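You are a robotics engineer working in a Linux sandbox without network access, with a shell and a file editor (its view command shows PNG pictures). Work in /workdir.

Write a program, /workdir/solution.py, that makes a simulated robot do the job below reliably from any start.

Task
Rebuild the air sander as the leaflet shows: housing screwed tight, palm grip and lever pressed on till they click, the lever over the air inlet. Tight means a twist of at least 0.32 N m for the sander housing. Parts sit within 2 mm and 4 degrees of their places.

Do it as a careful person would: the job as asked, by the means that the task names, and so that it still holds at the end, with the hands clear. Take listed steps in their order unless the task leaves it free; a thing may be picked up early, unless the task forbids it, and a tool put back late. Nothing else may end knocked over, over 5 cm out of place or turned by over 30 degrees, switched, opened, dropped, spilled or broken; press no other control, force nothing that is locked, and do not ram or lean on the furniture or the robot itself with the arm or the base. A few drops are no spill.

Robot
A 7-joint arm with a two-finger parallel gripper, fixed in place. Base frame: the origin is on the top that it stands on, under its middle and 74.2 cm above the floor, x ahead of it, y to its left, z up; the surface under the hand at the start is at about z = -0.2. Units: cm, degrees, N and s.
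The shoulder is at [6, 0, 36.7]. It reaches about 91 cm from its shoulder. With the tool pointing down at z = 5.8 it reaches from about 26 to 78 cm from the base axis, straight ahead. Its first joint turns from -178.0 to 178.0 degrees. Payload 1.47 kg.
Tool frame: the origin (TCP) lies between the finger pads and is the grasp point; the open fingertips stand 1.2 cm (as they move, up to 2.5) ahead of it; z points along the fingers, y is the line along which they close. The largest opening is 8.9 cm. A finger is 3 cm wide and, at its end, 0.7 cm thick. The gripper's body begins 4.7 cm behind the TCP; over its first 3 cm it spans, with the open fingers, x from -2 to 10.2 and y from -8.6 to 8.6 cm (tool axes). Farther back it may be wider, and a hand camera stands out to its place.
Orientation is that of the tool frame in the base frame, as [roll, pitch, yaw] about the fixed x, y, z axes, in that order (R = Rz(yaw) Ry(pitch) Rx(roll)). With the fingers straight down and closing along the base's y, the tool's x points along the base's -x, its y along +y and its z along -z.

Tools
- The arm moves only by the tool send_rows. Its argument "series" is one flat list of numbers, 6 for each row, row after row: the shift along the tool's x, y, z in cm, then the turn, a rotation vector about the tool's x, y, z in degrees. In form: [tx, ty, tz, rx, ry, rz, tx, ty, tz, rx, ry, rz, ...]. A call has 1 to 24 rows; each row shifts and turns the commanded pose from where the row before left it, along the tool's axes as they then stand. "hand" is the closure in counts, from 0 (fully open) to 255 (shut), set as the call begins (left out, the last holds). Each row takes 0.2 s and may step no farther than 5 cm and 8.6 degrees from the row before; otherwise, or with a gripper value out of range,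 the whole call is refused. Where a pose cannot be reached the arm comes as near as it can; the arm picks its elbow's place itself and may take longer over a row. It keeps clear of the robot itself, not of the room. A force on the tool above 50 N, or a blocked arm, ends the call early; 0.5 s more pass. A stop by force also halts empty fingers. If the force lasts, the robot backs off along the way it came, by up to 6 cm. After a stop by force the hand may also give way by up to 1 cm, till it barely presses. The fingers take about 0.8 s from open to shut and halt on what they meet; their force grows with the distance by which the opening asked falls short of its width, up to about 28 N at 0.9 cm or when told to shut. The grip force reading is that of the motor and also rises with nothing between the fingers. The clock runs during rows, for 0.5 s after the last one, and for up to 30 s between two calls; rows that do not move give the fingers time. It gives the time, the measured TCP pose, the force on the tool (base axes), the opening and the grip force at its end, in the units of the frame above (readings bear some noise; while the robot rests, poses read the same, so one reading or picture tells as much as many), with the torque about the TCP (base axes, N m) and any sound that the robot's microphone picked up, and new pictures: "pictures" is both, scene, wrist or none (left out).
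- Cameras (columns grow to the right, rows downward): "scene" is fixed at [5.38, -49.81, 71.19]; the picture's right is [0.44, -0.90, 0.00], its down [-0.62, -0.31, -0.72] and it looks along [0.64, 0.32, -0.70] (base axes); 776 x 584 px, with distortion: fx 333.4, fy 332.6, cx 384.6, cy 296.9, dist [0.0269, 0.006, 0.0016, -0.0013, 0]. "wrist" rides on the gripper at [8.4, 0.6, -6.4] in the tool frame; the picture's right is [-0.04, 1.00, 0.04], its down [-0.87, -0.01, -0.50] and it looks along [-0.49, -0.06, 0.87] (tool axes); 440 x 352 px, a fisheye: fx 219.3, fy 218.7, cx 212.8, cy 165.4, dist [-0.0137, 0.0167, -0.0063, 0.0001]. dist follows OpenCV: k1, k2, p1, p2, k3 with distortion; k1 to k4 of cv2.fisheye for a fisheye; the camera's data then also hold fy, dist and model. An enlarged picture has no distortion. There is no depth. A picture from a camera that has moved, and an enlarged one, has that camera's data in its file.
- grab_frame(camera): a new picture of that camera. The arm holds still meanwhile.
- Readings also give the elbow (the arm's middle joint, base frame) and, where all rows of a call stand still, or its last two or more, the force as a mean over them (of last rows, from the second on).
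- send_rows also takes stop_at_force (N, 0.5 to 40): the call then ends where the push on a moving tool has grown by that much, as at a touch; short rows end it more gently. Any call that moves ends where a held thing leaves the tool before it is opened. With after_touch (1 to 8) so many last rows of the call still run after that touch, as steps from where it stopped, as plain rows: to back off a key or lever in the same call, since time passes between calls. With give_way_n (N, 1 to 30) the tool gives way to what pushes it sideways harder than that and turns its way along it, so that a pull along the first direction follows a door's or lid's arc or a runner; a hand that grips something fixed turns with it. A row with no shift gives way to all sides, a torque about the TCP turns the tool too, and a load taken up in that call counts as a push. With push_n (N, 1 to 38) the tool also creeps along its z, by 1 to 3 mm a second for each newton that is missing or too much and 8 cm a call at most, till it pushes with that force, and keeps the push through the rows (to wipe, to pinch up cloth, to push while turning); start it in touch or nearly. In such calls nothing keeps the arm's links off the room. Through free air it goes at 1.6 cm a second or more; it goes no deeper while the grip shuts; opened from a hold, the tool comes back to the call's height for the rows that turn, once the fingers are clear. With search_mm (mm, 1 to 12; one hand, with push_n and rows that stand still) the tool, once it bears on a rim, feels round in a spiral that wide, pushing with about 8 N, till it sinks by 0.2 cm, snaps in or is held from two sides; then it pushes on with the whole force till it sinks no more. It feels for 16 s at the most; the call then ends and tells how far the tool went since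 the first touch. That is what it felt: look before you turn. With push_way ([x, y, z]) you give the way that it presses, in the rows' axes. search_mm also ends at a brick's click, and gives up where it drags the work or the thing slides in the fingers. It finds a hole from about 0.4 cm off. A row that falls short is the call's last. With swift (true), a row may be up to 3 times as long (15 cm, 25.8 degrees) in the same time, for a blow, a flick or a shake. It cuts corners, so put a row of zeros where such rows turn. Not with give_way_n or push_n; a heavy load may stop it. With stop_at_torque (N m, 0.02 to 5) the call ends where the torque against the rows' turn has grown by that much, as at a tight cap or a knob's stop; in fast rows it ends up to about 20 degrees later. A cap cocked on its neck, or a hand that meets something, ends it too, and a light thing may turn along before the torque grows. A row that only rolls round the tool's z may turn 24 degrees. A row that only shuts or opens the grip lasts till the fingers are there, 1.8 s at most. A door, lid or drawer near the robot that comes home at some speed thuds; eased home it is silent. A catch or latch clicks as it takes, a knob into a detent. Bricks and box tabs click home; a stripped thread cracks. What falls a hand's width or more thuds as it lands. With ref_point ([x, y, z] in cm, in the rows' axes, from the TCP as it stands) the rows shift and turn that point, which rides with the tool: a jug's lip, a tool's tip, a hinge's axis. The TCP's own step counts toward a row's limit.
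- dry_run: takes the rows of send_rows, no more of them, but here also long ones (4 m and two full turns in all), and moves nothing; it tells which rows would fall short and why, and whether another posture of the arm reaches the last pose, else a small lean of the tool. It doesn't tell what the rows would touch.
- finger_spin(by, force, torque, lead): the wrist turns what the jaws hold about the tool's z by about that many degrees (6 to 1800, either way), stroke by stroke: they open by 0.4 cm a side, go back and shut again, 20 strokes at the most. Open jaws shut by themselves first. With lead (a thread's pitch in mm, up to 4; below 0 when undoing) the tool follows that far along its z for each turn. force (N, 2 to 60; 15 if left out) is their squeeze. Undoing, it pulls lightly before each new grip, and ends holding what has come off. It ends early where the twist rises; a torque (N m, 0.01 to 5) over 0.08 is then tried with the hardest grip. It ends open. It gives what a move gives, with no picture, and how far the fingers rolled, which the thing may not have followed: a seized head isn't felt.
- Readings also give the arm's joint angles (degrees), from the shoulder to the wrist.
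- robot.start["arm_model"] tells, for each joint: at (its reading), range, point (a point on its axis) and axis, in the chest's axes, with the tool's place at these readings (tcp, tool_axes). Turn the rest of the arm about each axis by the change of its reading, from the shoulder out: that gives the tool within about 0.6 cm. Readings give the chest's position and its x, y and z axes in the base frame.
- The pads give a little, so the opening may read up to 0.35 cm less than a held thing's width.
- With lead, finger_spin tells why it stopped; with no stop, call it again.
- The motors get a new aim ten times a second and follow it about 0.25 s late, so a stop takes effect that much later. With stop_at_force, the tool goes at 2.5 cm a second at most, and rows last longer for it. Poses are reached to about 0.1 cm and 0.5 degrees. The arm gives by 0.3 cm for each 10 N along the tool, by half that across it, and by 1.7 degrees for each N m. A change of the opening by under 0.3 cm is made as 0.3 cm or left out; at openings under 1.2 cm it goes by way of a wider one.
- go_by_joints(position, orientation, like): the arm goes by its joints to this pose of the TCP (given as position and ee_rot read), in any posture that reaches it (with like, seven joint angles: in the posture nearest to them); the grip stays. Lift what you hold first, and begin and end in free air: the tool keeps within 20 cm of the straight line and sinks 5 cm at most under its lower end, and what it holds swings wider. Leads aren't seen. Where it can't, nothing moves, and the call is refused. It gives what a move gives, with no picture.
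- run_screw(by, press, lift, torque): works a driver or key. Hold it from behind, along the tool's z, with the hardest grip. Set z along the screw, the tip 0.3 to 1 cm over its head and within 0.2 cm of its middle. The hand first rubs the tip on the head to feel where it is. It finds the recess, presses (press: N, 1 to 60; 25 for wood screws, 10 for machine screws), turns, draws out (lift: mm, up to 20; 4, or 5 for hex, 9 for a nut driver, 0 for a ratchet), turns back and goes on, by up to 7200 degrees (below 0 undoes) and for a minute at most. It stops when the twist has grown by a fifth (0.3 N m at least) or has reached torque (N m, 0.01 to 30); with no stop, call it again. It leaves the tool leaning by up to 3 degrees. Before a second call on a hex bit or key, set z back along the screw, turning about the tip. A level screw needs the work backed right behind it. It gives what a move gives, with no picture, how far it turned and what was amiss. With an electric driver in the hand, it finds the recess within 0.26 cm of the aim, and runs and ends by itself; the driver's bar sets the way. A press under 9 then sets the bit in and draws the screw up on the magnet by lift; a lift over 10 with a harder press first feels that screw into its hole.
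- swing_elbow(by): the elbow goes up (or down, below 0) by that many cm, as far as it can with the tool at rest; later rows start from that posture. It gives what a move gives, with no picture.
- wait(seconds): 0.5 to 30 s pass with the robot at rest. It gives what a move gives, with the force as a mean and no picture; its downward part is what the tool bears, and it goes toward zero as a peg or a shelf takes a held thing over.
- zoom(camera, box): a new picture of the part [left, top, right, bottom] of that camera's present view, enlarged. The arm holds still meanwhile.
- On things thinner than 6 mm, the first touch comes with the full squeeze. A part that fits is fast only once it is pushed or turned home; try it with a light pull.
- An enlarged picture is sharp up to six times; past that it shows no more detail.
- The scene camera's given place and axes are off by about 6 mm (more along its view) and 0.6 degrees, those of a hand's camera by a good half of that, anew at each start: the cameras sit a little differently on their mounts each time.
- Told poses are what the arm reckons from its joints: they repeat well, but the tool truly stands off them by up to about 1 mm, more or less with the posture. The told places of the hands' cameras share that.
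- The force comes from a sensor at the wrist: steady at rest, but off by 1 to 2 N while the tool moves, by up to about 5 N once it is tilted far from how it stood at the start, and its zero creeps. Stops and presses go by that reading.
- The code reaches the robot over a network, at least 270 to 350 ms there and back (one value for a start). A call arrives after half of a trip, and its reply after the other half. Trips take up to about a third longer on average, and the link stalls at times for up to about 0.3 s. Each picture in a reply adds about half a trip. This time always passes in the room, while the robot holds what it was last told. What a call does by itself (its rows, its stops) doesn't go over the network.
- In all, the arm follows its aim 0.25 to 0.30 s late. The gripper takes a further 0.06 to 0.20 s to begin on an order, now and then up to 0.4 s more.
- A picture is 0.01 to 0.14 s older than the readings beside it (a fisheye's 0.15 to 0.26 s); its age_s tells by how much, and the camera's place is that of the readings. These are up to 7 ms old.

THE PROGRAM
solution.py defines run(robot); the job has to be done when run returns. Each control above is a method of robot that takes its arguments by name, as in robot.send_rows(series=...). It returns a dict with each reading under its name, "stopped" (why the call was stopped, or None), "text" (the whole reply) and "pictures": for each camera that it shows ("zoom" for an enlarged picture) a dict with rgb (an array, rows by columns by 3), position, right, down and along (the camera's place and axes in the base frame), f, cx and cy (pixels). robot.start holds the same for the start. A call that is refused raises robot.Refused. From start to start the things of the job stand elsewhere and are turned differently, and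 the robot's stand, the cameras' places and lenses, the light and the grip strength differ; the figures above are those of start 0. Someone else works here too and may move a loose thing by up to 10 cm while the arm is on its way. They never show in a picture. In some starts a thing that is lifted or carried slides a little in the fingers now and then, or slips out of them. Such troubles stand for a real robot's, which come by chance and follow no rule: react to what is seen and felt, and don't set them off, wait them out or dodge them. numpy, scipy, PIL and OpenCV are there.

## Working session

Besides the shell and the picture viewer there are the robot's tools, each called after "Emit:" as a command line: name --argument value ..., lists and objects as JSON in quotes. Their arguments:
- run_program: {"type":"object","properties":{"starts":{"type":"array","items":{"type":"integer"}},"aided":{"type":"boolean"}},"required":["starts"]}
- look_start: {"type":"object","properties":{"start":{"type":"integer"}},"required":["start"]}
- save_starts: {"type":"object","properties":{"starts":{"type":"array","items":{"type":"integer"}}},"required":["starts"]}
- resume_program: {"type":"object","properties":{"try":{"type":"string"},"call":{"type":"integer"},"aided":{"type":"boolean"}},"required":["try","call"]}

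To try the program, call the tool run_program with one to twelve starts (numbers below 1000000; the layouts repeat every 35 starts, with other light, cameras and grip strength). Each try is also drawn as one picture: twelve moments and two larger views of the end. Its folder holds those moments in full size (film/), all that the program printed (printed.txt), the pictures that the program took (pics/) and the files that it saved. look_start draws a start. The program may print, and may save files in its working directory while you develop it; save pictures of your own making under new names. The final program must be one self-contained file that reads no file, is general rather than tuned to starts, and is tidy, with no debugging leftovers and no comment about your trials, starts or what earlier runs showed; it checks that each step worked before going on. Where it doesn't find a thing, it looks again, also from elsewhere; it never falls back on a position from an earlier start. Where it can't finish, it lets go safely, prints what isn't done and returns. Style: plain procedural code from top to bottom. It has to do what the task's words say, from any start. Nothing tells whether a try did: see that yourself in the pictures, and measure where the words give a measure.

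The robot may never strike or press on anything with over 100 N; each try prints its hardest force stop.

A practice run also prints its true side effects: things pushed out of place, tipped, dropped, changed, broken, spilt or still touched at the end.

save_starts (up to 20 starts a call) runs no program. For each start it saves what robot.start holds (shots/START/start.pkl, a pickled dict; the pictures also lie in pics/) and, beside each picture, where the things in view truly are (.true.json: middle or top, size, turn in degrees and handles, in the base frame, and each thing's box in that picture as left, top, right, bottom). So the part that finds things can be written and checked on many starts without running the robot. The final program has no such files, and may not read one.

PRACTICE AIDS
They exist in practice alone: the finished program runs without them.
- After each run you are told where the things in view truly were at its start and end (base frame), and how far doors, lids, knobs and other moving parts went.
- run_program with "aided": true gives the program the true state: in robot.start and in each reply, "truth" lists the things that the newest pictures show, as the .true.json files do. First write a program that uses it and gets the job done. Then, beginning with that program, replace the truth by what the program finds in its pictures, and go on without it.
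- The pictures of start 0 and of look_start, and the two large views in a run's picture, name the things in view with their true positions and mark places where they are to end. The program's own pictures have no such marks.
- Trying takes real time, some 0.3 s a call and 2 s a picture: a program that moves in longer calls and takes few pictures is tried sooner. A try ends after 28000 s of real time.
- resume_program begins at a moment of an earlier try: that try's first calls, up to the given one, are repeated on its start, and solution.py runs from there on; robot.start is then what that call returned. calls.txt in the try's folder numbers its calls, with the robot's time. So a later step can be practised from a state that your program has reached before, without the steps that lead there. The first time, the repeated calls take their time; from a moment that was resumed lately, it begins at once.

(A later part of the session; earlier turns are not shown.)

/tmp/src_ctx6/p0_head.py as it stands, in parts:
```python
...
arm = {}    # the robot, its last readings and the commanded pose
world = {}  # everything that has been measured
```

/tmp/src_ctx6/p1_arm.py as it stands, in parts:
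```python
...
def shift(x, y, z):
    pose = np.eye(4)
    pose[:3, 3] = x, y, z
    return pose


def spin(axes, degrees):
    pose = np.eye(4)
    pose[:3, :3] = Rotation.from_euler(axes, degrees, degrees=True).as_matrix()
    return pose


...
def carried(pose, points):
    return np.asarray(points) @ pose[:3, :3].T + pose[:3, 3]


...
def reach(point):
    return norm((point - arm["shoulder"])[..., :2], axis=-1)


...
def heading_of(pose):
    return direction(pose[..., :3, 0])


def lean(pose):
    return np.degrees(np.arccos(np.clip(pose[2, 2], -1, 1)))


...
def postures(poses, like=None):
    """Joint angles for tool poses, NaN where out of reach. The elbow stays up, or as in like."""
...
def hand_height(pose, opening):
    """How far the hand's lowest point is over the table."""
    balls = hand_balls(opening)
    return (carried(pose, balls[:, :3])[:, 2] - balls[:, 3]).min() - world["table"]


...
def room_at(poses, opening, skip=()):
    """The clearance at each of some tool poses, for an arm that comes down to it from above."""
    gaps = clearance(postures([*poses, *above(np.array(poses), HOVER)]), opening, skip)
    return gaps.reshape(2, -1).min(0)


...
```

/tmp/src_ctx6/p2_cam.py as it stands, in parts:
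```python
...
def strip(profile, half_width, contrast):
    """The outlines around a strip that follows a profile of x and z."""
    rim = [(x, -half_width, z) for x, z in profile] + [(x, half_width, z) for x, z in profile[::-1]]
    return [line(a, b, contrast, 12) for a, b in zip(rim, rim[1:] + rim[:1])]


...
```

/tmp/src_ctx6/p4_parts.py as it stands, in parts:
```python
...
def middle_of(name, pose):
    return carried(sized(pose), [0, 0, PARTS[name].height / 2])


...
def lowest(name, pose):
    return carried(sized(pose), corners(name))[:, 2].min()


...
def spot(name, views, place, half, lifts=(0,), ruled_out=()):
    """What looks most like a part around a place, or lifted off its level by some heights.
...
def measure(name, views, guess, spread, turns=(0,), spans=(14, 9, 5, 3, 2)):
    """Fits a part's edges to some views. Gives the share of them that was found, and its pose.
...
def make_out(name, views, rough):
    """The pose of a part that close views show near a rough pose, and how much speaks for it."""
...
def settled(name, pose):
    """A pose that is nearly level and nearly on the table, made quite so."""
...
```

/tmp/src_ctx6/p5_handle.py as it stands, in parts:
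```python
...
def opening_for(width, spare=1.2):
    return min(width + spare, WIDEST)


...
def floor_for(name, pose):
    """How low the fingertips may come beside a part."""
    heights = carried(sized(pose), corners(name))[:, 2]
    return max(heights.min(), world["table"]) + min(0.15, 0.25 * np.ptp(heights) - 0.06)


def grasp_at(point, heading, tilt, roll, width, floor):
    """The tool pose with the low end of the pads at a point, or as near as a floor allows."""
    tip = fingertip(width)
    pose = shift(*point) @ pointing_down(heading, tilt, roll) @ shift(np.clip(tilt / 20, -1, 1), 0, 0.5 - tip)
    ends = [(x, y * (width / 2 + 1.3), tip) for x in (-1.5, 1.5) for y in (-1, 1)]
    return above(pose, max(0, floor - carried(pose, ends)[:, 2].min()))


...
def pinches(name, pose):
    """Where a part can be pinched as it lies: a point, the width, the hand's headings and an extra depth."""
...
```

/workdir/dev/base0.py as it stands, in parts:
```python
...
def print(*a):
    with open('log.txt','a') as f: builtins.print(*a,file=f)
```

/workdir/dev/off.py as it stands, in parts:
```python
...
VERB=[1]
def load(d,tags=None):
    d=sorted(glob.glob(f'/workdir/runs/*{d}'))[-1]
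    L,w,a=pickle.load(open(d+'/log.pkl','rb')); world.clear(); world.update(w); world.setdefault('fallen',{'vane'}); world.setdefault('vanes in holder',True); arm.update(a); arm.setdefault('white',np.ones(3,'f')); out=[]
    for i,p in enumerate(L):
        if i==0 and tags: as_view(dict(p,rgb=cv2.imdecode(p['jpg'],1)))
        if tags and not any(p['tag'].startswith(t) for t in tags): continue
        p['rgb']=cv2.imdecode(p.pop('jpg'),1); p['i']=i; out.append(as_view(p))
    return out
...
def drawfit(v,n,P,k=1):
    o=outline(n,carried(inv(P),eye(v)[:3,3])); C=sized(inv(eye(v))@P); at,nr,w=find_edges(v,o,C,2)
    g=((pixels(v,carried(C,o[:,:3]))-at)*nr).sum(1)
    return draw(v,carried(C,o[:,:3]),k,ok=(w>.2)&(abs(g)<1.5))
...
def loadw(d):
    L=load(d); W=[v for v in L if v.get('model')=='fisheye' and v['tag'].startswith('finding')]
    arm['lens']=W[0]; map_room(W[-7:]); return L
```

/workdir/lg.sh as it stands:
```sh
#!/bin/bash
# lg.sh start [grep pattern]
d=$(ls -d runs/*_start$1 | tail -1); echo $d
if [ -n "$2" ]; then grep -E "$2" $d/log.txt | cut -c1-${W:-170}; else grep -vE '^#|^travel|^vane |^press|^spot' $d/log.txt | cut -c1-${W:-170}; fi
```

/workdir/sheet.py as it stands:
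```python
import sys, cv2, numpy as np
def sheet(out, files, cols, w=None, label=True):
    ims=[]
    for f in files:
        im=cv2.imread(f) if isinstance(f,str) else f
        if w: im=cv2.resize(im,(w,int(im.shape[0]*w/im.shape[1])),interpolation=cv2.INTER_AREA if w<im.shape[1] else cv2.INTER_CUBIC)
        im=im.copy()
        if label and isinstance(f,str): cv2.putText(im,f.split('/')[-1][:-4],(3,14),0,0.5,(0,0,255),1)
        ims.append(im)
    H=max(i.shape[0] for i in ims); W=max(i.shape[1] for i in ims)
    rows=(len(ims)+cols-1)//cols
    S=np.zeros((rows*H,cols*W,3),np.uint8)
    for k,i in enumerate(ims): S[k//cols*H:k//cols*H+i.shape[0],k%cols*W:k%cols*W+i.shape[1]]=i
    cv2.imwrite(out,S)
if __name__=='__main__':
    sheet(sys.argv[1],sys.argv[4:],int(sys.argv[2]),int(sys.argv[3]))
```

```bash
cd /workdir && for d in runs/02[5-9]_* runs/03[0-5]_*; do grep -B2 "passed its limit" $d/log.txt 2>/dev/null | grep -vE "^--" | cut -c1-100 | awk -v d=${d#runs/} '{printf "%s | ", $0} NR%3==0{print d}' | sed -E 's/#[0-9]+ [0-9.]+ //g; s/Tz [-0-9.]+ //g' | cut -c1-260; done; grep -h "hardest" runs/0[23]*/log.txt | grep -oE "hardest at [0-9]+" | sort | uniq -c
```

```text
send [49.86, -26.25, 7.63] F [-6.7, 3.4, 41.2] w 1.350   | press large bearing -0.048 [-6.7  3.4 41.2] | send [49.77, -26.19, 7.66] F [-0.7, 0.1, 2.6] w 1.320  stops so far: 1, the har | 026_start177
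send [41.92, 38.57, 11.15] F [-5.1, -5.6, 31.2] w 1.390   | press small bearing 0.007 [-5.1 -5.6 31.2] | send [41.81, 38.57, 11.2] F [-0.1, 0.4, 0.0] w 1.270   | stopped in row 1: the f | 032_start228
go_b [48.99, 56.27, 7.92] F [0.3, 0.9, -1.1] w 5.550 [ 52  54   1  92   0   6  | go_b [52.61, 52.08, 8.57] F [0.3, 1.0, -0.9] w 5.550 [ 47  61   1 103  -1 -41  | go_b [46.96, 52.42, 4.99] F [12.7, 0.7, 10.1] w 5.550 [ 70  74 -22 103   4 -58  | 033_start22
send [49.58, 26.92, 9.62] F [-0.8, 0.5, 0.1] w 0.960 {'hand': 255}  | send [49.58, 26.93, 9.62] F [11.9, 8.2, -25.6] w 0.960   | send [49.57, 26.88, 9.71] F [-0.4, 0.2, -0.1] w 0.960  stops so far: 1, the har | 034_start233
travel [44.54  15.486  6.917] ends [-0.3   5.33] gap -0.500 via 0 | go_b [49.51, 26.77, 9.64] F [-0.4, 1.3, 0.0] w 0.960 [ 29  29   3 121  -1  27    | travel [38.526 21.474  6.917] ends [-0.3   5.12] gap -0.500 via 0 | 034_start233
go_b [48.78, 26.28, 9.47] F [-9.6, -3.6, 3.4] w 0.000 [ 30  27   2 126  -1  22   | 
EV feel 4.940 | insert housing 4.759 (-0.09, 0) | send [22.99, -37.95, 11.47] F [-0.1, -0.1, 2.3] w 5.440  stops so far: 1, the ha | 034_start240
EV feel 5.540 | insert housing 5.454 (0, 0.08) | send [23.18, -38.18, 12.54] F [0.9, -2.8, 5.2] w 3.760  stops so far: 2, the h | 034_start240
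send [23.09, -37.94, 12.79] F [-0.8, 0.3, 0.1] w 1.480 {'stop_at_force': 4} sto | insert housing 6.855 (0, -0.08) | send [23.07, -37.95, 13.81] F [-1.3, 0.7, 3.8] w 0.000  stops so far: 3, the ha | 034_start240
send [50.13, -4.64, 10.9] F [-6.9, 1.3, 21.5] w 1.290   | press small bearing -0.009 [-6.9  1.3 21.5] | send [50.12, -4.64, 10.92] F [-0.3, 0.2, 0.0] w 1.250   | stopped in row 3: the  | 035_start254
send [50.14, -4.63, 10.9] F [-7.3, 0.4, 19.7] w 1.290   | press small bearing -0.009 [-7.3  0.4 19.7] | send [50.09, -4.63, 10.92] F [-1.4, 0.4, 1.9] w 1.250  stops so far: 2, the hard | 035_start254
send [50.13, -4.62, 10.9] F [-7.9, 0.5, 20.1] w 1.290  stops so far: 2, the hard | press small bearing -0.009 [-7.9  0.5 20.1] | send [50.13, -4.62, 10.93] F [0.0, 0.2, -0.2] w 1.250  stops so far: 3, the hard | 035_start254
send [45.83, 27.43, 10.37] F [-7.2, -4.9, 30.0] w 1.370   | press small bearing 0.004 [-7.2 -4.9 30. ] | send [45.74, 27.44, 10.42] F [0.3, 0.7, 0.3] w 1.270   | stopped in row 4: the  | 035_start257
     10 hardest at 122
    640 hardest at 50
      2 hardest at 59
      4 hardest at 60
    565 hardest at 66
     14 hardest at 85
```

```bash
cd /workdir && d=runs/035_start253; n=$(grep -n "===== lever" $d/log.txt | cut -d: -f1); sed -n "$n,+140p" $d/log.txt | grep -vE "wait|go_b|^travel" | cut -c1-200 | head -60; W=170 ./lg.sh 262 "in hand lever|fit lever|again lever"
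```

```text
===== lever
#722 1291.4 send [39.63, 34.86, 15.56] F [-0.5, 0.4, -0.5] Tz 0.010 w 8.870 {'hand': 0} 
#725 pic 107 zoom lever
spot lever 0.891 [46.905 52.364  0.507] 0.000
#726 pic 108 zoom lever
#729 pic 109 zoom lever
fit lever 0.902 0.676 0.127 0.000 TRUE err [-3.  -4.1  1.2] yaw -180 tilt 0
#730 1302.5 send [38.18, 41.29, 16.88] F [-0.6, 0.4, -1.1] Tz -0.080 w 2.790 {'hand': 175} 
#734 pic 110 zoom lever
again lever 0.552 [-0.018 -0.036  0.   ] 0.003
#735 1310.1 send [47.58, 53.37, 6.25] F [-0.7, 0.4, -0.3] Tz -0.010 w 2.790  
#736 1313.1 send [47.54, 53.37, 2.65] F [-0.6, 0.1, -0.2] Tz -0.010 w 2.790 {'stop_at_force': 4} 
#737 1315.2 send [47.55, 53.38, 2.7] F [-1.1, 0.3, 0.2] Tz 0.000 w 1.600 {'hand': 255} 
#738 1316.8 send [47.53, 53.34, 3.93] F [-0.5, 0.2, -0.8] Tz 0.000 w 1.600  
#739 1319.1 send [47.55, 53.38, 7.18] F [-0.7, 0.3, -0.8] Tz 0.000 w 1.600 {'stop_at_force': 10} 
#743 pic 111 zoom lever
in hand lever 0.520 d [0.  0.1 0. ] axis [-0.1 -0.2] TRUE err [ 3.5 -3.7  0.5] yaw 180 tilt 0
#744 1327.0 send [39.67, 34.91, 15.53] F [-0.7, 0.4, -0.5] Tz 0.000 w 1.600 {'stop_at_force': 5} 
#745 1328.1 send [39.57, 34.95, 15.13] F [-0.8, 0.3, -0.4] Tz 0.010 w 1.600 {'stop_at_force': 5} 
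#746 1329.2 send [39.66, 34.82, 14.61] F [-0.9, 0.6, -0.7] Tz 0.000 w 1.600 {'stop_at_force': 5} 
lined up [-0.243  0.778  0.258]
#747 1330.8 send [39.64, 34.86, 14.37] F [-0.7, 0.2, 0.1] Tz 0.010 w 1.600 {'stop_at_force': 4} stopped in row 4: TOUCH
#748 1348.4 send [39.6, 34.92, 14.34] F [-3.9, 1.4, 6.8] Tz -0.010 w 1.600 {'push_n': 8, 'search_mm': 4} the tool went since the first touch: [-0.07, 0.07, -0.01]
EV feel 10.950
insert lever 10.922 (0, 0)
#749 1350.0 send [39.7, 34.59, 15.12] F [-0.4, 0.5, -0.7] Tz 0.010 w 1.600  
#750 1351.1 send [39.67, 34.6, 15.55] F [-0.4, 0.2, -0.6] Tz 0.000 w 1.600 {'stop_at_force': 10} 
#751 1352.3 send [39.64, 35.02, 15.52] F [-0.6, 0.2, -0.5] Tz 0.000 w 1.600 {'stop_at_force': 5} 
#752 1353.4 send [39.55, 34.91, 15.08] F [-0.4, 0.6, -1.0] Tz 0.000 w 1.600 {'stop_at_force': 5} 
#753 1354.6 send [39.55, 34.95, 14.65] F [-0.5, 0.3, -0.4] Tz 0.000 w 1.600 {'stop_at_force': 5} 
lined up [ 0.045 -0.021 -0.142]
#754 1356.3 send [39.54, 34.93, 14.35] F [-0.6, 0.4, 0.2] Tz 0.010 w 1.600 {'stop_at_force': 4} stopped in row 4: TOUCH
#755 1373.9 send [39.51, 35.06, 14.33] F [-2.0, 1.8, 6.1] Tz 0.010 w 1.600 {'push_n': 8, 'search_mm': 4} the tool went since the first touch: [-0.07, 0.09, 0.0]
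EV feel 10.930
insert lever 10.913 (0.09, 0)
#756 1375.4 send [39.52, 34.79, 15.16] F [-0.4, 0.5, -0.7] Tz 0.000 w 1.600  
#757 1376.5 send [39.49, 34.78, 15.59] F [-0.3, 0.1, -0.8] Tz 0.000 w 1.600 {'stop_at_force': 10} 
#758 1377.8 send [39.73, 34.91, 15.56] F [-0.6, 0.3, -0.5] Tz 0.000 w 1.600 {'stop_at_force': 5} 
#759 1378.9 send [39.66, 34.8, 14.99] F [-0.2, 0.4, -0.7] Tz 0.000 w 1.600 {'stop_at_force': 5} 
#760 1380.0 send [39.68, 34.8, 14.69] F [-0.5, 0.4, -0.6] Tz 0.010 w 1.600 {'stop_at_force': 5} 
lined up [ 0.151  0.277 -0.541]
#761 1381.9 send [39.74, 34.82, 14.34] F [-0.5, 0.2, -0.1] Tz 0.010 w 1.600 {'stop_at_force': 4} stopped in row 5: TOUCH
#762 1399.5 send [39.67, 34.88, 14.34] F [-5.0, 0.0, 8.4] Tz 0.000 w 1.600 {'push_n': 8, 'search_mm': 4} the tool went since the first touch: [-0.07, 0.06, 0.0]
EV feel 10.920
insert lever 10.923 (-0.09, 0)
#763 1401.0 send [39.76, 34.76, 15.2] F [-0.4, 0.6, -0.5] Tz 0.000 w 1.600  
#764 1402.2 send [39.74, 34.69, 15.58] F [-0.5, 0.2, -0.8] Tz 0.000 w 1.600 {'stop_at_force': 10} 
#765 1403.3 send [39.74, 35.0, 15.59] F [-0.4, 0.4, -0.6] Tz 0.010 w 1.600 {'stop_at_force': 5} 
#766 1404.7 send [39.66, 34.88, 14.99] F [-0.6, 0.2, -1.1] Tz 0.010 w 1.600 {'stop_at_force': 5} 
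#767 1405.9 send [39.73, 35.02, 14.7] F [-0.6, 0.2, -0.4] Tz 0.010 w 1.600 {'stop_at_force': 5} 
lined up [-0.458 -0.824 -0.638]
#768 1407.8 send [39.68, 35.0, 14.35] F [-0.8, 0.3, 0.2] Tz 0.010 w 1.600 {'stop_at_force': 4} stopped in row 5: TOUCH
#769 1425.4 send [39.7, 35.05, 14.34] F [-2.0, 2.3, 6.2] Tz -0.010 w 1.600 {'push_n': 8, 'search_mm': 4} the tool went since the first touch: [-0.01, 0.02, 0.0]
EV feel 10.930
insert lever 10.923 (0, 0.08)
#770 1426.9 send [39.7, 34.73, 15.15] F [-0.6, 0.3, -0.7] Tz 0.010 w 1.600  
#771 1428.2 send [39.75, 34.82, 15.56] F [-0.4, 0.4, -0.7] Tz 0.000 w 1.600 {'stop_at_force': 10} 
#772 1429.3 send [39.54, 34.75, 15.48] F [-0.5, 0.4, -0.6] Tz -0.010 w 1.600 {'stop_at_force': 5} 
#773 1430.4 send [39.59, 34.81, 15.16] F [-0.6, 0.2, -0.7] Tz 0.010 w 1.600 {'stop_at_force': 5} 
#774 1431.8 send [39.57, 34.82, 14.55] F [-0.4, 0.4, -0.6] Tz 0.010 w 1.600 {'stop_at_force': 5} 
runs/035_start262
fit lever 0.888 0.960 0.380 -0.039 TRUE err [-0.8 -0.4  0.6] yaw -0 tilt 0
again lever 0.865 [ 0.028 -0.062  0.   ] 0.001
in hand lever 0.406 d [-0.1  0.8 -0.1] axis [-0.  -0.1] TRUE err [-0.5  0.1  1.1] yaw 2 tilt 0
fit lever 0.891 0.994 0.569 -0.013 TRUE err [-0.5 -0.6  0.9] yaw -0 tilt 0
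fit lever 0.706 0.587 114.858 -0.625 TRUE err [-0.6  0.3  0.9] yaw -0 tilt 0
again lever 0.865 [ 0.003 -0.088  0.   ] 0.003
in hand lever 0.385 d [-0.7  0.2 -0.2] axis [-0.1 -0. ] TRUE err [-0.8 -0.4 -0.1] yaw 1 tilt 0
fit lever 0.898 0.983 1.225 -0.070 TRUE err [ 0.1 -0.5  0.5] yaw -0 tilt 0
fit lever 0.707 0.579 114.558 -0.589 TRUE err [0.1 0.5 0.7] yaw -1 tilt 0
again lever 0.875 [ 0.016 -0.072  0.   ] 0.002
in hand lever 0.396 d [0.1 0.4 0. ] axis [-0.2 -0.1] TRUE err [-0.4 -0.1  0.8] yaw 1 tilt 0
fit lever 0.886 0.984 1.084 -0.053 TRUE err [-0.5 -0.6  0.6] yaw 0 tilt 0
fit lever 0.706 0.579 114.816 -0.645 TRUE err [-0.5  0.2  0.5] yaw -0 tilt 0
again lever 0.833 [ 0.004 -0.052  0.   ] 0.002
in hand lever 0.468 d [-0.1  0.3 -0. ] axis [ 0.1 -0. ] TRUE err [-0.4 -0.4  0.3] yaw 1 tilt 0
```

```bash
cd /workdir && cat dev/show.py dev/t43.py dev/off.py | head -120; python3 dev/show.py 253 108,109,110,111 2 640
```

```text
exec(open('dev/off.py').read())
# show.py start sel [cols width]; sel: a-b,c or fit:<caller> or name:<part>
L=load('start'+sys.argv[1]); sel=sys.argv[2]; ims=[]
if ':' in sel:
    k,w=sel.split(':'); V=[v for v in L if any(f[{'name':0,'fit':1}[k]]==w for f in v.get('fits',[]))]
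else:
    V=[]
    for s in sel.split(','):
        if s.startswith('last'): V+=L[-int(s[4:]):]
        else: a=[int(x) for x in s.split('-')]; V+=L[a[0]:a[-1]+1]
for v in V:
    im=bgr(v)
    for n,who,g,f,P in v.get('fits',[]):
        v['rgb']=im[:,:,::-1]; im=drawfit(v,n,P)
    ims.append(lab(im,f"{v['i']} {v['tag']} "+' '.join(f"{f[3]:.2f}" for f in v.get('fits',[]))))
sheet('v/a.png',ims,int(sys.argv[3]) if len(sys.argv)>3 else 5,int(sys.argv[4]) if len(sys.argv)>4 else 320)
exec(open('dev/cal.py').read()); VERB[0]=0
ims=[]
for d in sys.argv[3:]:
    k=0
    for n,g in allgroups([d]):
        if g['who']==sys.argv[2] and n==sys.argv[1] and k<6:
            v=g['views'][0]; setw(v); ims.append(lab(drawfit(v,n,v['P0']),f"{v['d'][-3:]} {v['i']} {v['f0']:.2f}")); k+=1
sheet('v/a.png',ims[:18],6,330)
import sys,glob,pickle
sys.path.insert(0,'/workdir')
from sheet import sheet
for _p in sorted(glob.glob('/workdir/src/p*.py')): exec(compile(open(_p).read(),_p,'exec'))
np.set_printoptions(suppress=True,linewidth=200,precision=3)
def log(*a):
    if VERB[0]: print(*[f'{x:.3f}' if isinstance(x,float) else x for x in a])
VERB=[1]
def load(d,tags=None):
    d=sorted(glob.glob(f'/workdir/runs/*{d}'))[-1]
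    L,w,a=pickle.load(open(d+'/log.pkl','rb')); world.clear(); world.update(w); world.setdefault('fallen',{'vane'}); world.setdefault('vanes in holder',True); arm.update(a); arm.setdefault('white',np.ones(3,'f')); out=[]
    for i,p in enumerate(L):
        if i==0 and tags: as_view(dict(p,rgb=cv2.imdecode(p['jpg'],1)))
        if tags and not any(p['tag'].startswith(t) for t in tags): continue
        p['rgb']=cv2.imdecode(p.pop('jpg'),1); p['i']=i; out.append(as_view(p))
    return out
def bgr(v): return v['rgb'][:,:,::-1].copy()
def lab(im,t):
    im=np.ascontiguousarray(im); cv2.putText(im,str(t),(3,18),0,0.6,(255,255,255),3); cv2.putText(im,str(t),(3,18),0,0.6,(0,0,200),1); return im
def draw(v,pts,k=1,im=None,ok=None):
    if im is None: im=cv2.resize(bgr(v),None,fx=k,fy=k,interpolation=cv2.INTER_CUBIC)
    for i,u in enumerate((pixels(v,pts)+.5)*k-.5):
        cv2.circle(im,(int(round(u[0])),int(round(u[1]))),1,(255,0,255) if ok is None or ok[i] else (255,255,0),-1)
    return im
TN={'lower plate':'lower end plate','upper plate':'upper end plate','rotor':'slotted rotor','cylinder':'motor cylinder','vane':'rotor vane','holder':'vane holder','housing':'sander housing','lever':'throttle lever'}
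def drawfit(v,n,P,k=1):
    o=outline(n,carried(inv(P),eye(v)[:3,3])); C=sized(inv(eye(v))@P); at,nr,w=find_edges(v,o,C,2)
    g=((pixels(v,carried(C,o[:,:3]))-at)*nr).sum(1)
    return draw(v,carried(C,o[:,:3]),k,ok=(w>.2)&(abs(g)<1.5))
def _fit(*a): pass
def _rough(*a): pass
def _err(*a): return ''
def loadw(d):
    L=load(d); W=[v for v in L if v.get('model')=='fisheye' and v['tag'].startswith('finding')]
    arm['lens']=W[0]; map_room(W[-7:]); return L
```

View /workdir/v/a.png

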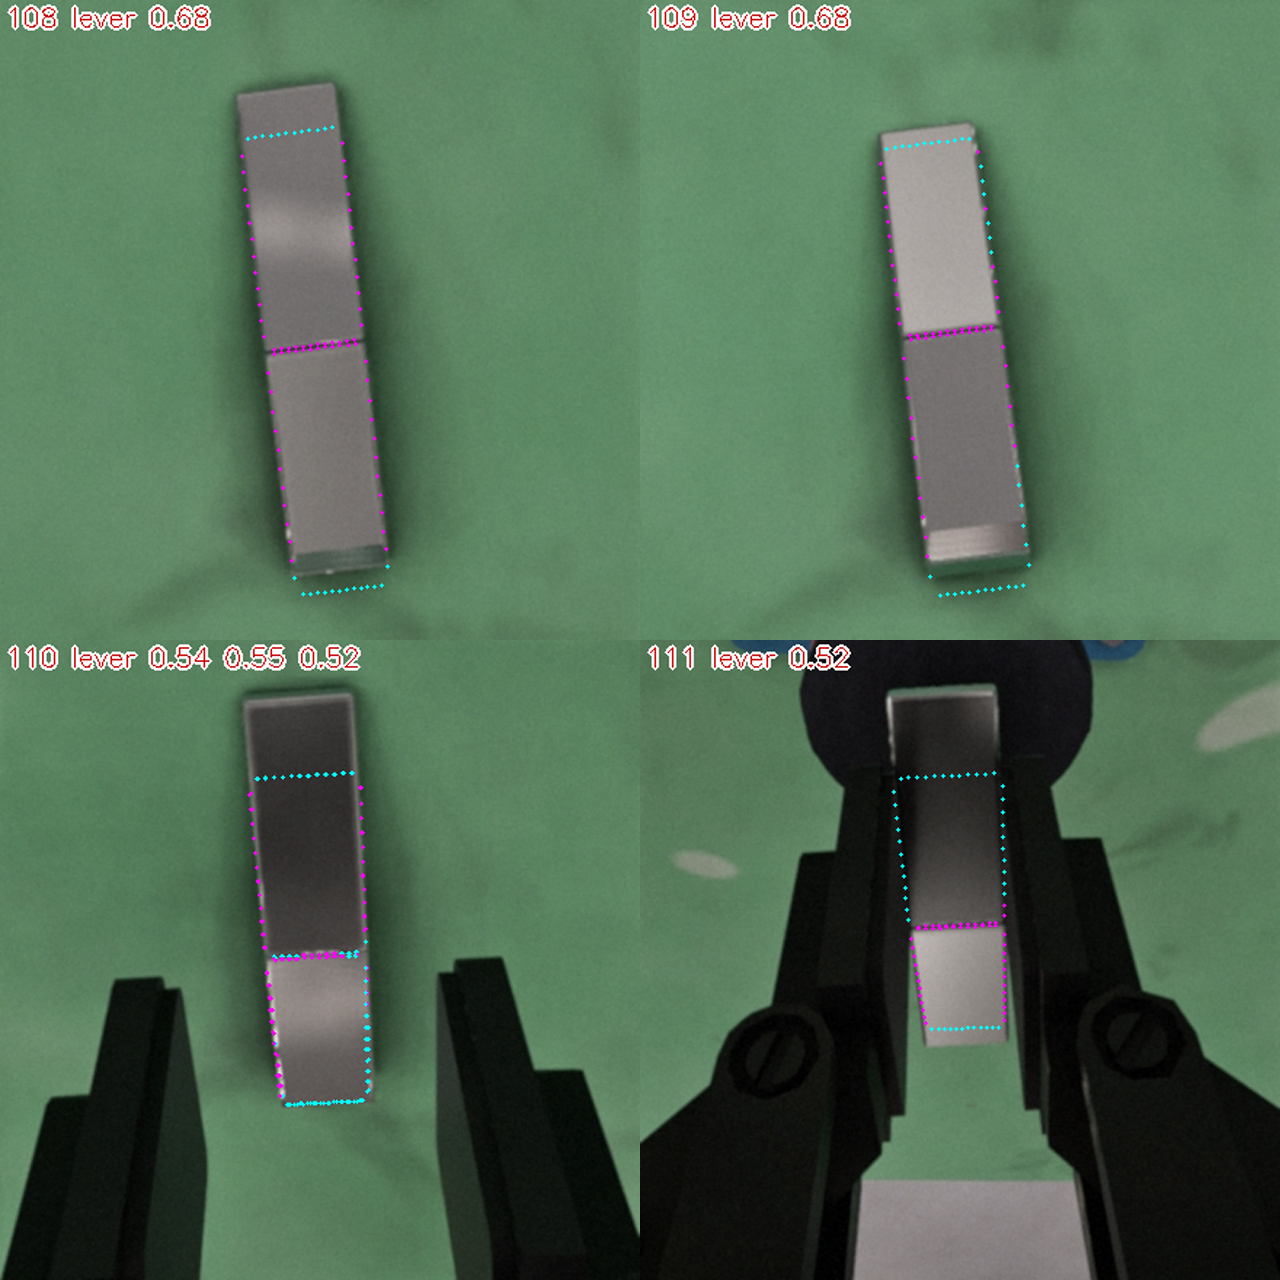

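```bash
cd /workdir && cat dev/t42.py; cat dev/cal.py | head -50; cat > dev/t49.py <<'E'
exec(open('dev/off.py').read())
L=load('035_start253'); v=L[109]; name,rough,ids,w=v['rough']; world.update(w); views=[L[i] for i in ids]
world['mount']=v['mount']
place=np.r_[middle_of(name,rough)[:2],lowest(name,rough)]
sc,g=spot(name,views,place,6.5)[0]
print(sc,g[:3,3],heading_of(g))
ims=[]
for t in (0,180):
  for dx in (0,.3,-.3):
    f,P=measure(name,views,g@shift(dx,0,0),(0.3, 0.3, 0.08, 1, 1, 30),(t,))
    print(t,dx,f,P[:3,3],heading_of(P),lean(P))
    if dx==0: ims+=[drawfit(u,name,P) for u in views]+[drawfit(views[0],name,g@spin('z',t))]
sheet('v/a.png',ims,3,480)
E
python3 dev/t49.py
```

```text
# regression of make_out on recorded nominal inspections
exec(open('dev/cal.py').read()); VERB[0]=0
import time
R={}
for n,g in allgroups(sys.argv[1:]):
    if g['who']=='inspect' and len(g['views'])==2:
        v=g['views'][-1]; setw(v); world['fallen']=set()
        if v['f0']<.5: continue
        t0=time.time(); m,P=make_out(n,g['views'],v['P0']); P=settled(n,P)
        R.setdefault(n,[]).append((m,10*norm((P-v['P0'])[:2,3]),lean(P),time.time()-t0,abs(wrap(heading_of(P)-heading_of(v['P0']),{'rotor':72,'holder':180}.get(n,360)))*(n in('rotor','holder','lever','housing','cylinder'))))
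        if m<.85 or R[n][-1][1]>1 or lean(P)>.1: print(v['d'],v['i'],n,np.round(R[n][-1],2))
for n in R: a=np.array(R[n]); print(n,len(a),'merit min',a[:,0].min().round(2),'max',a[:,1:].max(0).round(2))
# gathers recorded groups of views per part
exec(open('dev/off.py').read())
import os
def groups(pats=('02[5-7]','029','03?')):
    G={}
    for d in sorted(sum([glob.glob(f'runs/{p}_*' if '_' not in p else f'runs/{p}') for p in pats],[])):
        if not os.path.exists(d+'/log.pkl'): continue
        L=load(os.path.basename(d)); cur=None
        for v in L:
            for n,who,g,f,P in v.get('fits',[])[-1:]:
                v['eye']=v['told']@v['mount']; v['who']=who; v['d']=d[5:]; v['guess']=g; v['f0']=f; v['P0']=P
                who='inspect' if who in('make_out','<listcomp>','<genexpr>') else who
                if who=='inspect' and cur and cur['n']==n and cur['views'][-1]['i']==v['i']-1 and len(cur['views'])==1 and cur['who']=='inspect': cur['views'].append(v)
                else: cur=dict(n=n,who=who,views=[v]); G.setdefault(n,[]).append(cur)
    return G
def setw(v): world.update(mount=v['mount'],scale=v['scale'],table=v['table'],foot=v['foot'])
def truth(n,v,P):
    T=[t for t in v['truth'] or [] if t['name']==TN.get(n,n)]
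    if not T: return None
    return min(T,key=lambda t:norm(P[:3,3]-t['centre']))

def allgroups(pats):
    for d in sorted(sum([glob.glob(f'runs/{p}_*' if '_' not in p else f'runs/{p}') for p in pats],[])):
        for n,gs in groups((os.path.basename(d),)).items():
            for g in gs: yield n,g
0.9020587 [46.655 52.114 -0.01 ] 54.5
0 0 0.5995035284532474 [46.648 52.152 -0.057] 55.17562983339143 0.46631112210171427
0 0.3 0.9367826411760715 [46.858 52.455 -0.004] 55.10326314327628 0.07173555101568528
0 -0.3 0.5892333043942893 [46.646 52.151 -0.061] 55.15398968750418 0.4516671098243072
180 0 0.6758170785617408 [46.602 52.089 -0.002] -124.88625683589918 0.12662487172651749
180 0.3 0.5499294485294216 [46.774 52.336 -0.031] -124.98981811432718 0.21538776881291305
180 -0.3 0.6804840960883667 [46.602 52.087 -0.001] -124.88172042928797 0.18075618072722796
```

```bash
cd /workdir && grep -h "^in hand" runs/03[2-5]_*/log.txt | sed -E 's/in hand ([a-z ]+) (-?[0-9.]+) .*/\1 \2/' | python3 -c "
import sys,numpy as np
R={}
for l in sys.stdin:
    *n,f=l.split(); R.setdefault(' '.join(n),[]).append(float(f))
for n in R: print(n,len(R[n]),np.sort(R[n])[:8],np.median(R[n]))
"; grep -h "^again" runs/03[2-5]_*/log.txt | sed -E 's/again ([a-z ]+) (-?[0-9.]+).*/\1 \2/' | python3 -c "
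import sys,numpy as np
R={}
for l in sys.stdin:
    *n,f=l.split(); R.setdefault(' '.join(n),[]).append(float(f))
for n in R: print('again',n,len(R[n]),np.sort(R[n])[:8],np.median(R[n]))
"; grep -H "^in hand" runs/03[2-5]_*/log.txt | grep -vE "vane|housing" | python3 -c "
import sys,re,numpy as np
for l in sys.stdin:
    m=re.search(r'd \[(.*?)\] axis \[(.*?)\]',l); d=np.array(m[1].split(),float); a=np.array(m[2].split(),float)
    if abs(d).max()>1.2 or abs(a).max()>1.5: print(l.strip()[5:170])
"
```

```text
large bearing 38 [0.948 0.978 0.979 0.979 0.996 0.997 0.997 0.997] 0.999
lower plate 38 [0.601 0.674 0.685 0.685 0.707 0.715 0.723 0.728] 0.77
rotor 43 [0.559 0.596 0.604 0.604 0.633 0.641 0.675 0.685] 0.757
cylinder 38 [0.571 0.59  0.612 0.613 0.613 0.624 0.63  0.633] 0.6905
vane 110 [0.263 0.277 0.277 0.29  0.291 0.304 0.319 0.346] 0.555
upper plate 32 [0.74  0.758 0.797 0.806 0.839 0.856 0.888 0.896] 0.9404999999999999
small bearing 32 [0.832 0.895 0.936 0.958 0.967 0.997 0.998 0.998] 0.999
housing 18 [0.263 0.287 0.34  0.39  0.395 0.459 0.468 0.507] 0.5235000000000001
palm grip 28 [0.838 0.941 0.942 0.943 0.964 0.964 0.973 0.975] 0.987
lever 30 [0.385 0.396 0.406 0.468 0.519 0.52  0.531 0.539] 0.634
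again large bearing 51 [1. 1. 1. 1. 1. 1. 1. 1.] 1.0
again lower plate 52 [0.833 0.854 0.875 0.885 0.896 0.906 0.906 0.917] 0.969
again rotor 67 [0.011 0.011 0.028 0.216 0.321 0.53  0.552 0.567] 0.855
again cylinder 52 [0.    0.    0.656 0.687 0.74  0.74  0.74  0.75 ] 0.896
again vane 233 [0.111 0.125 0.167 0.181 0.181 0.181 0.181 0.181] 0.958
again holder 41 [0.92  0.95  0.953 0.956 0.959 0.964 0.969 0.973] 0.985
again upper plate 43 [0.042 0.75  0.792 0.908 0.933 0.95  0.95  0.958] 0.975
again small bearing 44 [1. 1. 1. 1. 1. 1. 1. 1.] 1.0
again housing 77 [0.632 0.642 0.643 0.649 0.657 0.669 0.675 0.675] 0.768
again palm grip 46 [0.    0.734 0.766 0.781 0.807 0.818 0.852 0.909] 0.989
again lever 55 [0.    0.021 0.052 0.552 0.573 0.6   0.677 0.76 ] 0.927
032_start221/log.txt:in hand rotor 0.892 d [1.9 0.2 0.5] axis [ 0.3 -0.1] TRUE err [ 0.7 -1.   0.2] yaw 0 tilt 2
032_start228/log.txt:in hand cylinder 0.686 d [-0.5 -1.3  0.2] axis [-0.3 -0.1] TRUE err [0.2 0.9 0.9] yaw -7 tilt 0
034_start239/log.txt:in hand lower plate 0.756 d [ 0.4 -1.4 -0.2] axis [0.2 0.2] TRUE err [0.3 0.7 0.6] yaw -159 tilt 0
035_start253/log.txt:in hand small bearing 0.999 d [-1.4 -1.2 -0.3] axis [-0.1 -0.1] TRUE err [-0.1 -0.9  0.5] yaw 165 tilt 0
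```

```bash
cd /workdir && cat ed.py && cat > dev/t50.py <<'E'
exec(open('dev/off.py').read()); VERB[0]=0
L=loadw('035_start249'); v=L[133]; name,rough,ids,w=v['rough']; world.update(w); arm['misses']=0
m,pose=make_out(name,[L[i] for i in ids],rough); pose=settled(name,pose)
print(pose,reach(middle_of(name,pose)))
for (point,width,headings,depth) in pinches(name,pose)[:1]:
  for h in headings:
    for roll in (-55,-50,-45,-40,-35,-30,30,35,40,45,50,55):
      for tilt in (0,20,-20):
        g=grasp_at(point,h,tilt,roll,width,floor_for(name,pose))@shift(0,0,depth)
        op=opening_for(width,1.2)
        r=room_at([g],op,[name])[0]
        if r>-90: print(round(h),roll,tilt,g[:3,3],r.round(2),hand_height(g,op).round(2),carried(inv(g),point),postures([g])[0].round())
E
python3 dev/t50.py
```

```text
def sub(f,a,b,n=1):
    p='/workdir/src/'+[x for x in __import__('os').listdir('/workdir/src') if x.startswith(f)][0]; s=open(p).read()
    assert s.count(a)>=1,('missing',f,a[:60]); assert n==0 or s.count(a)==n,('many',f,a[:60],s.count(a))
    open(p,'w').write(s.replace(a,b))
def fn(f,name,text):
    import re
    p='/workdir/src/'+[x for x in __import__('os').listdir('/workdir/src') if x.startswith(f)][0]; s=open(p).read()
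    a=s.index(f'\ndef {name}(')+1; m=re.search(r'\n\n\n',s[a:]); b=a+m.end()
    open(p,'w').write(s[:a]+(text.strip('\n')+'\n\n\n' if text else '')+s[b:])
[[-0.705 -0.299 -0.643 80.321]
 [-0.592 -0.251  0.766 42.867]
 [-0.391  0.921  0.     2.707]
 [ 0.     0.     0.     1.   ]] 85.178600806219
```

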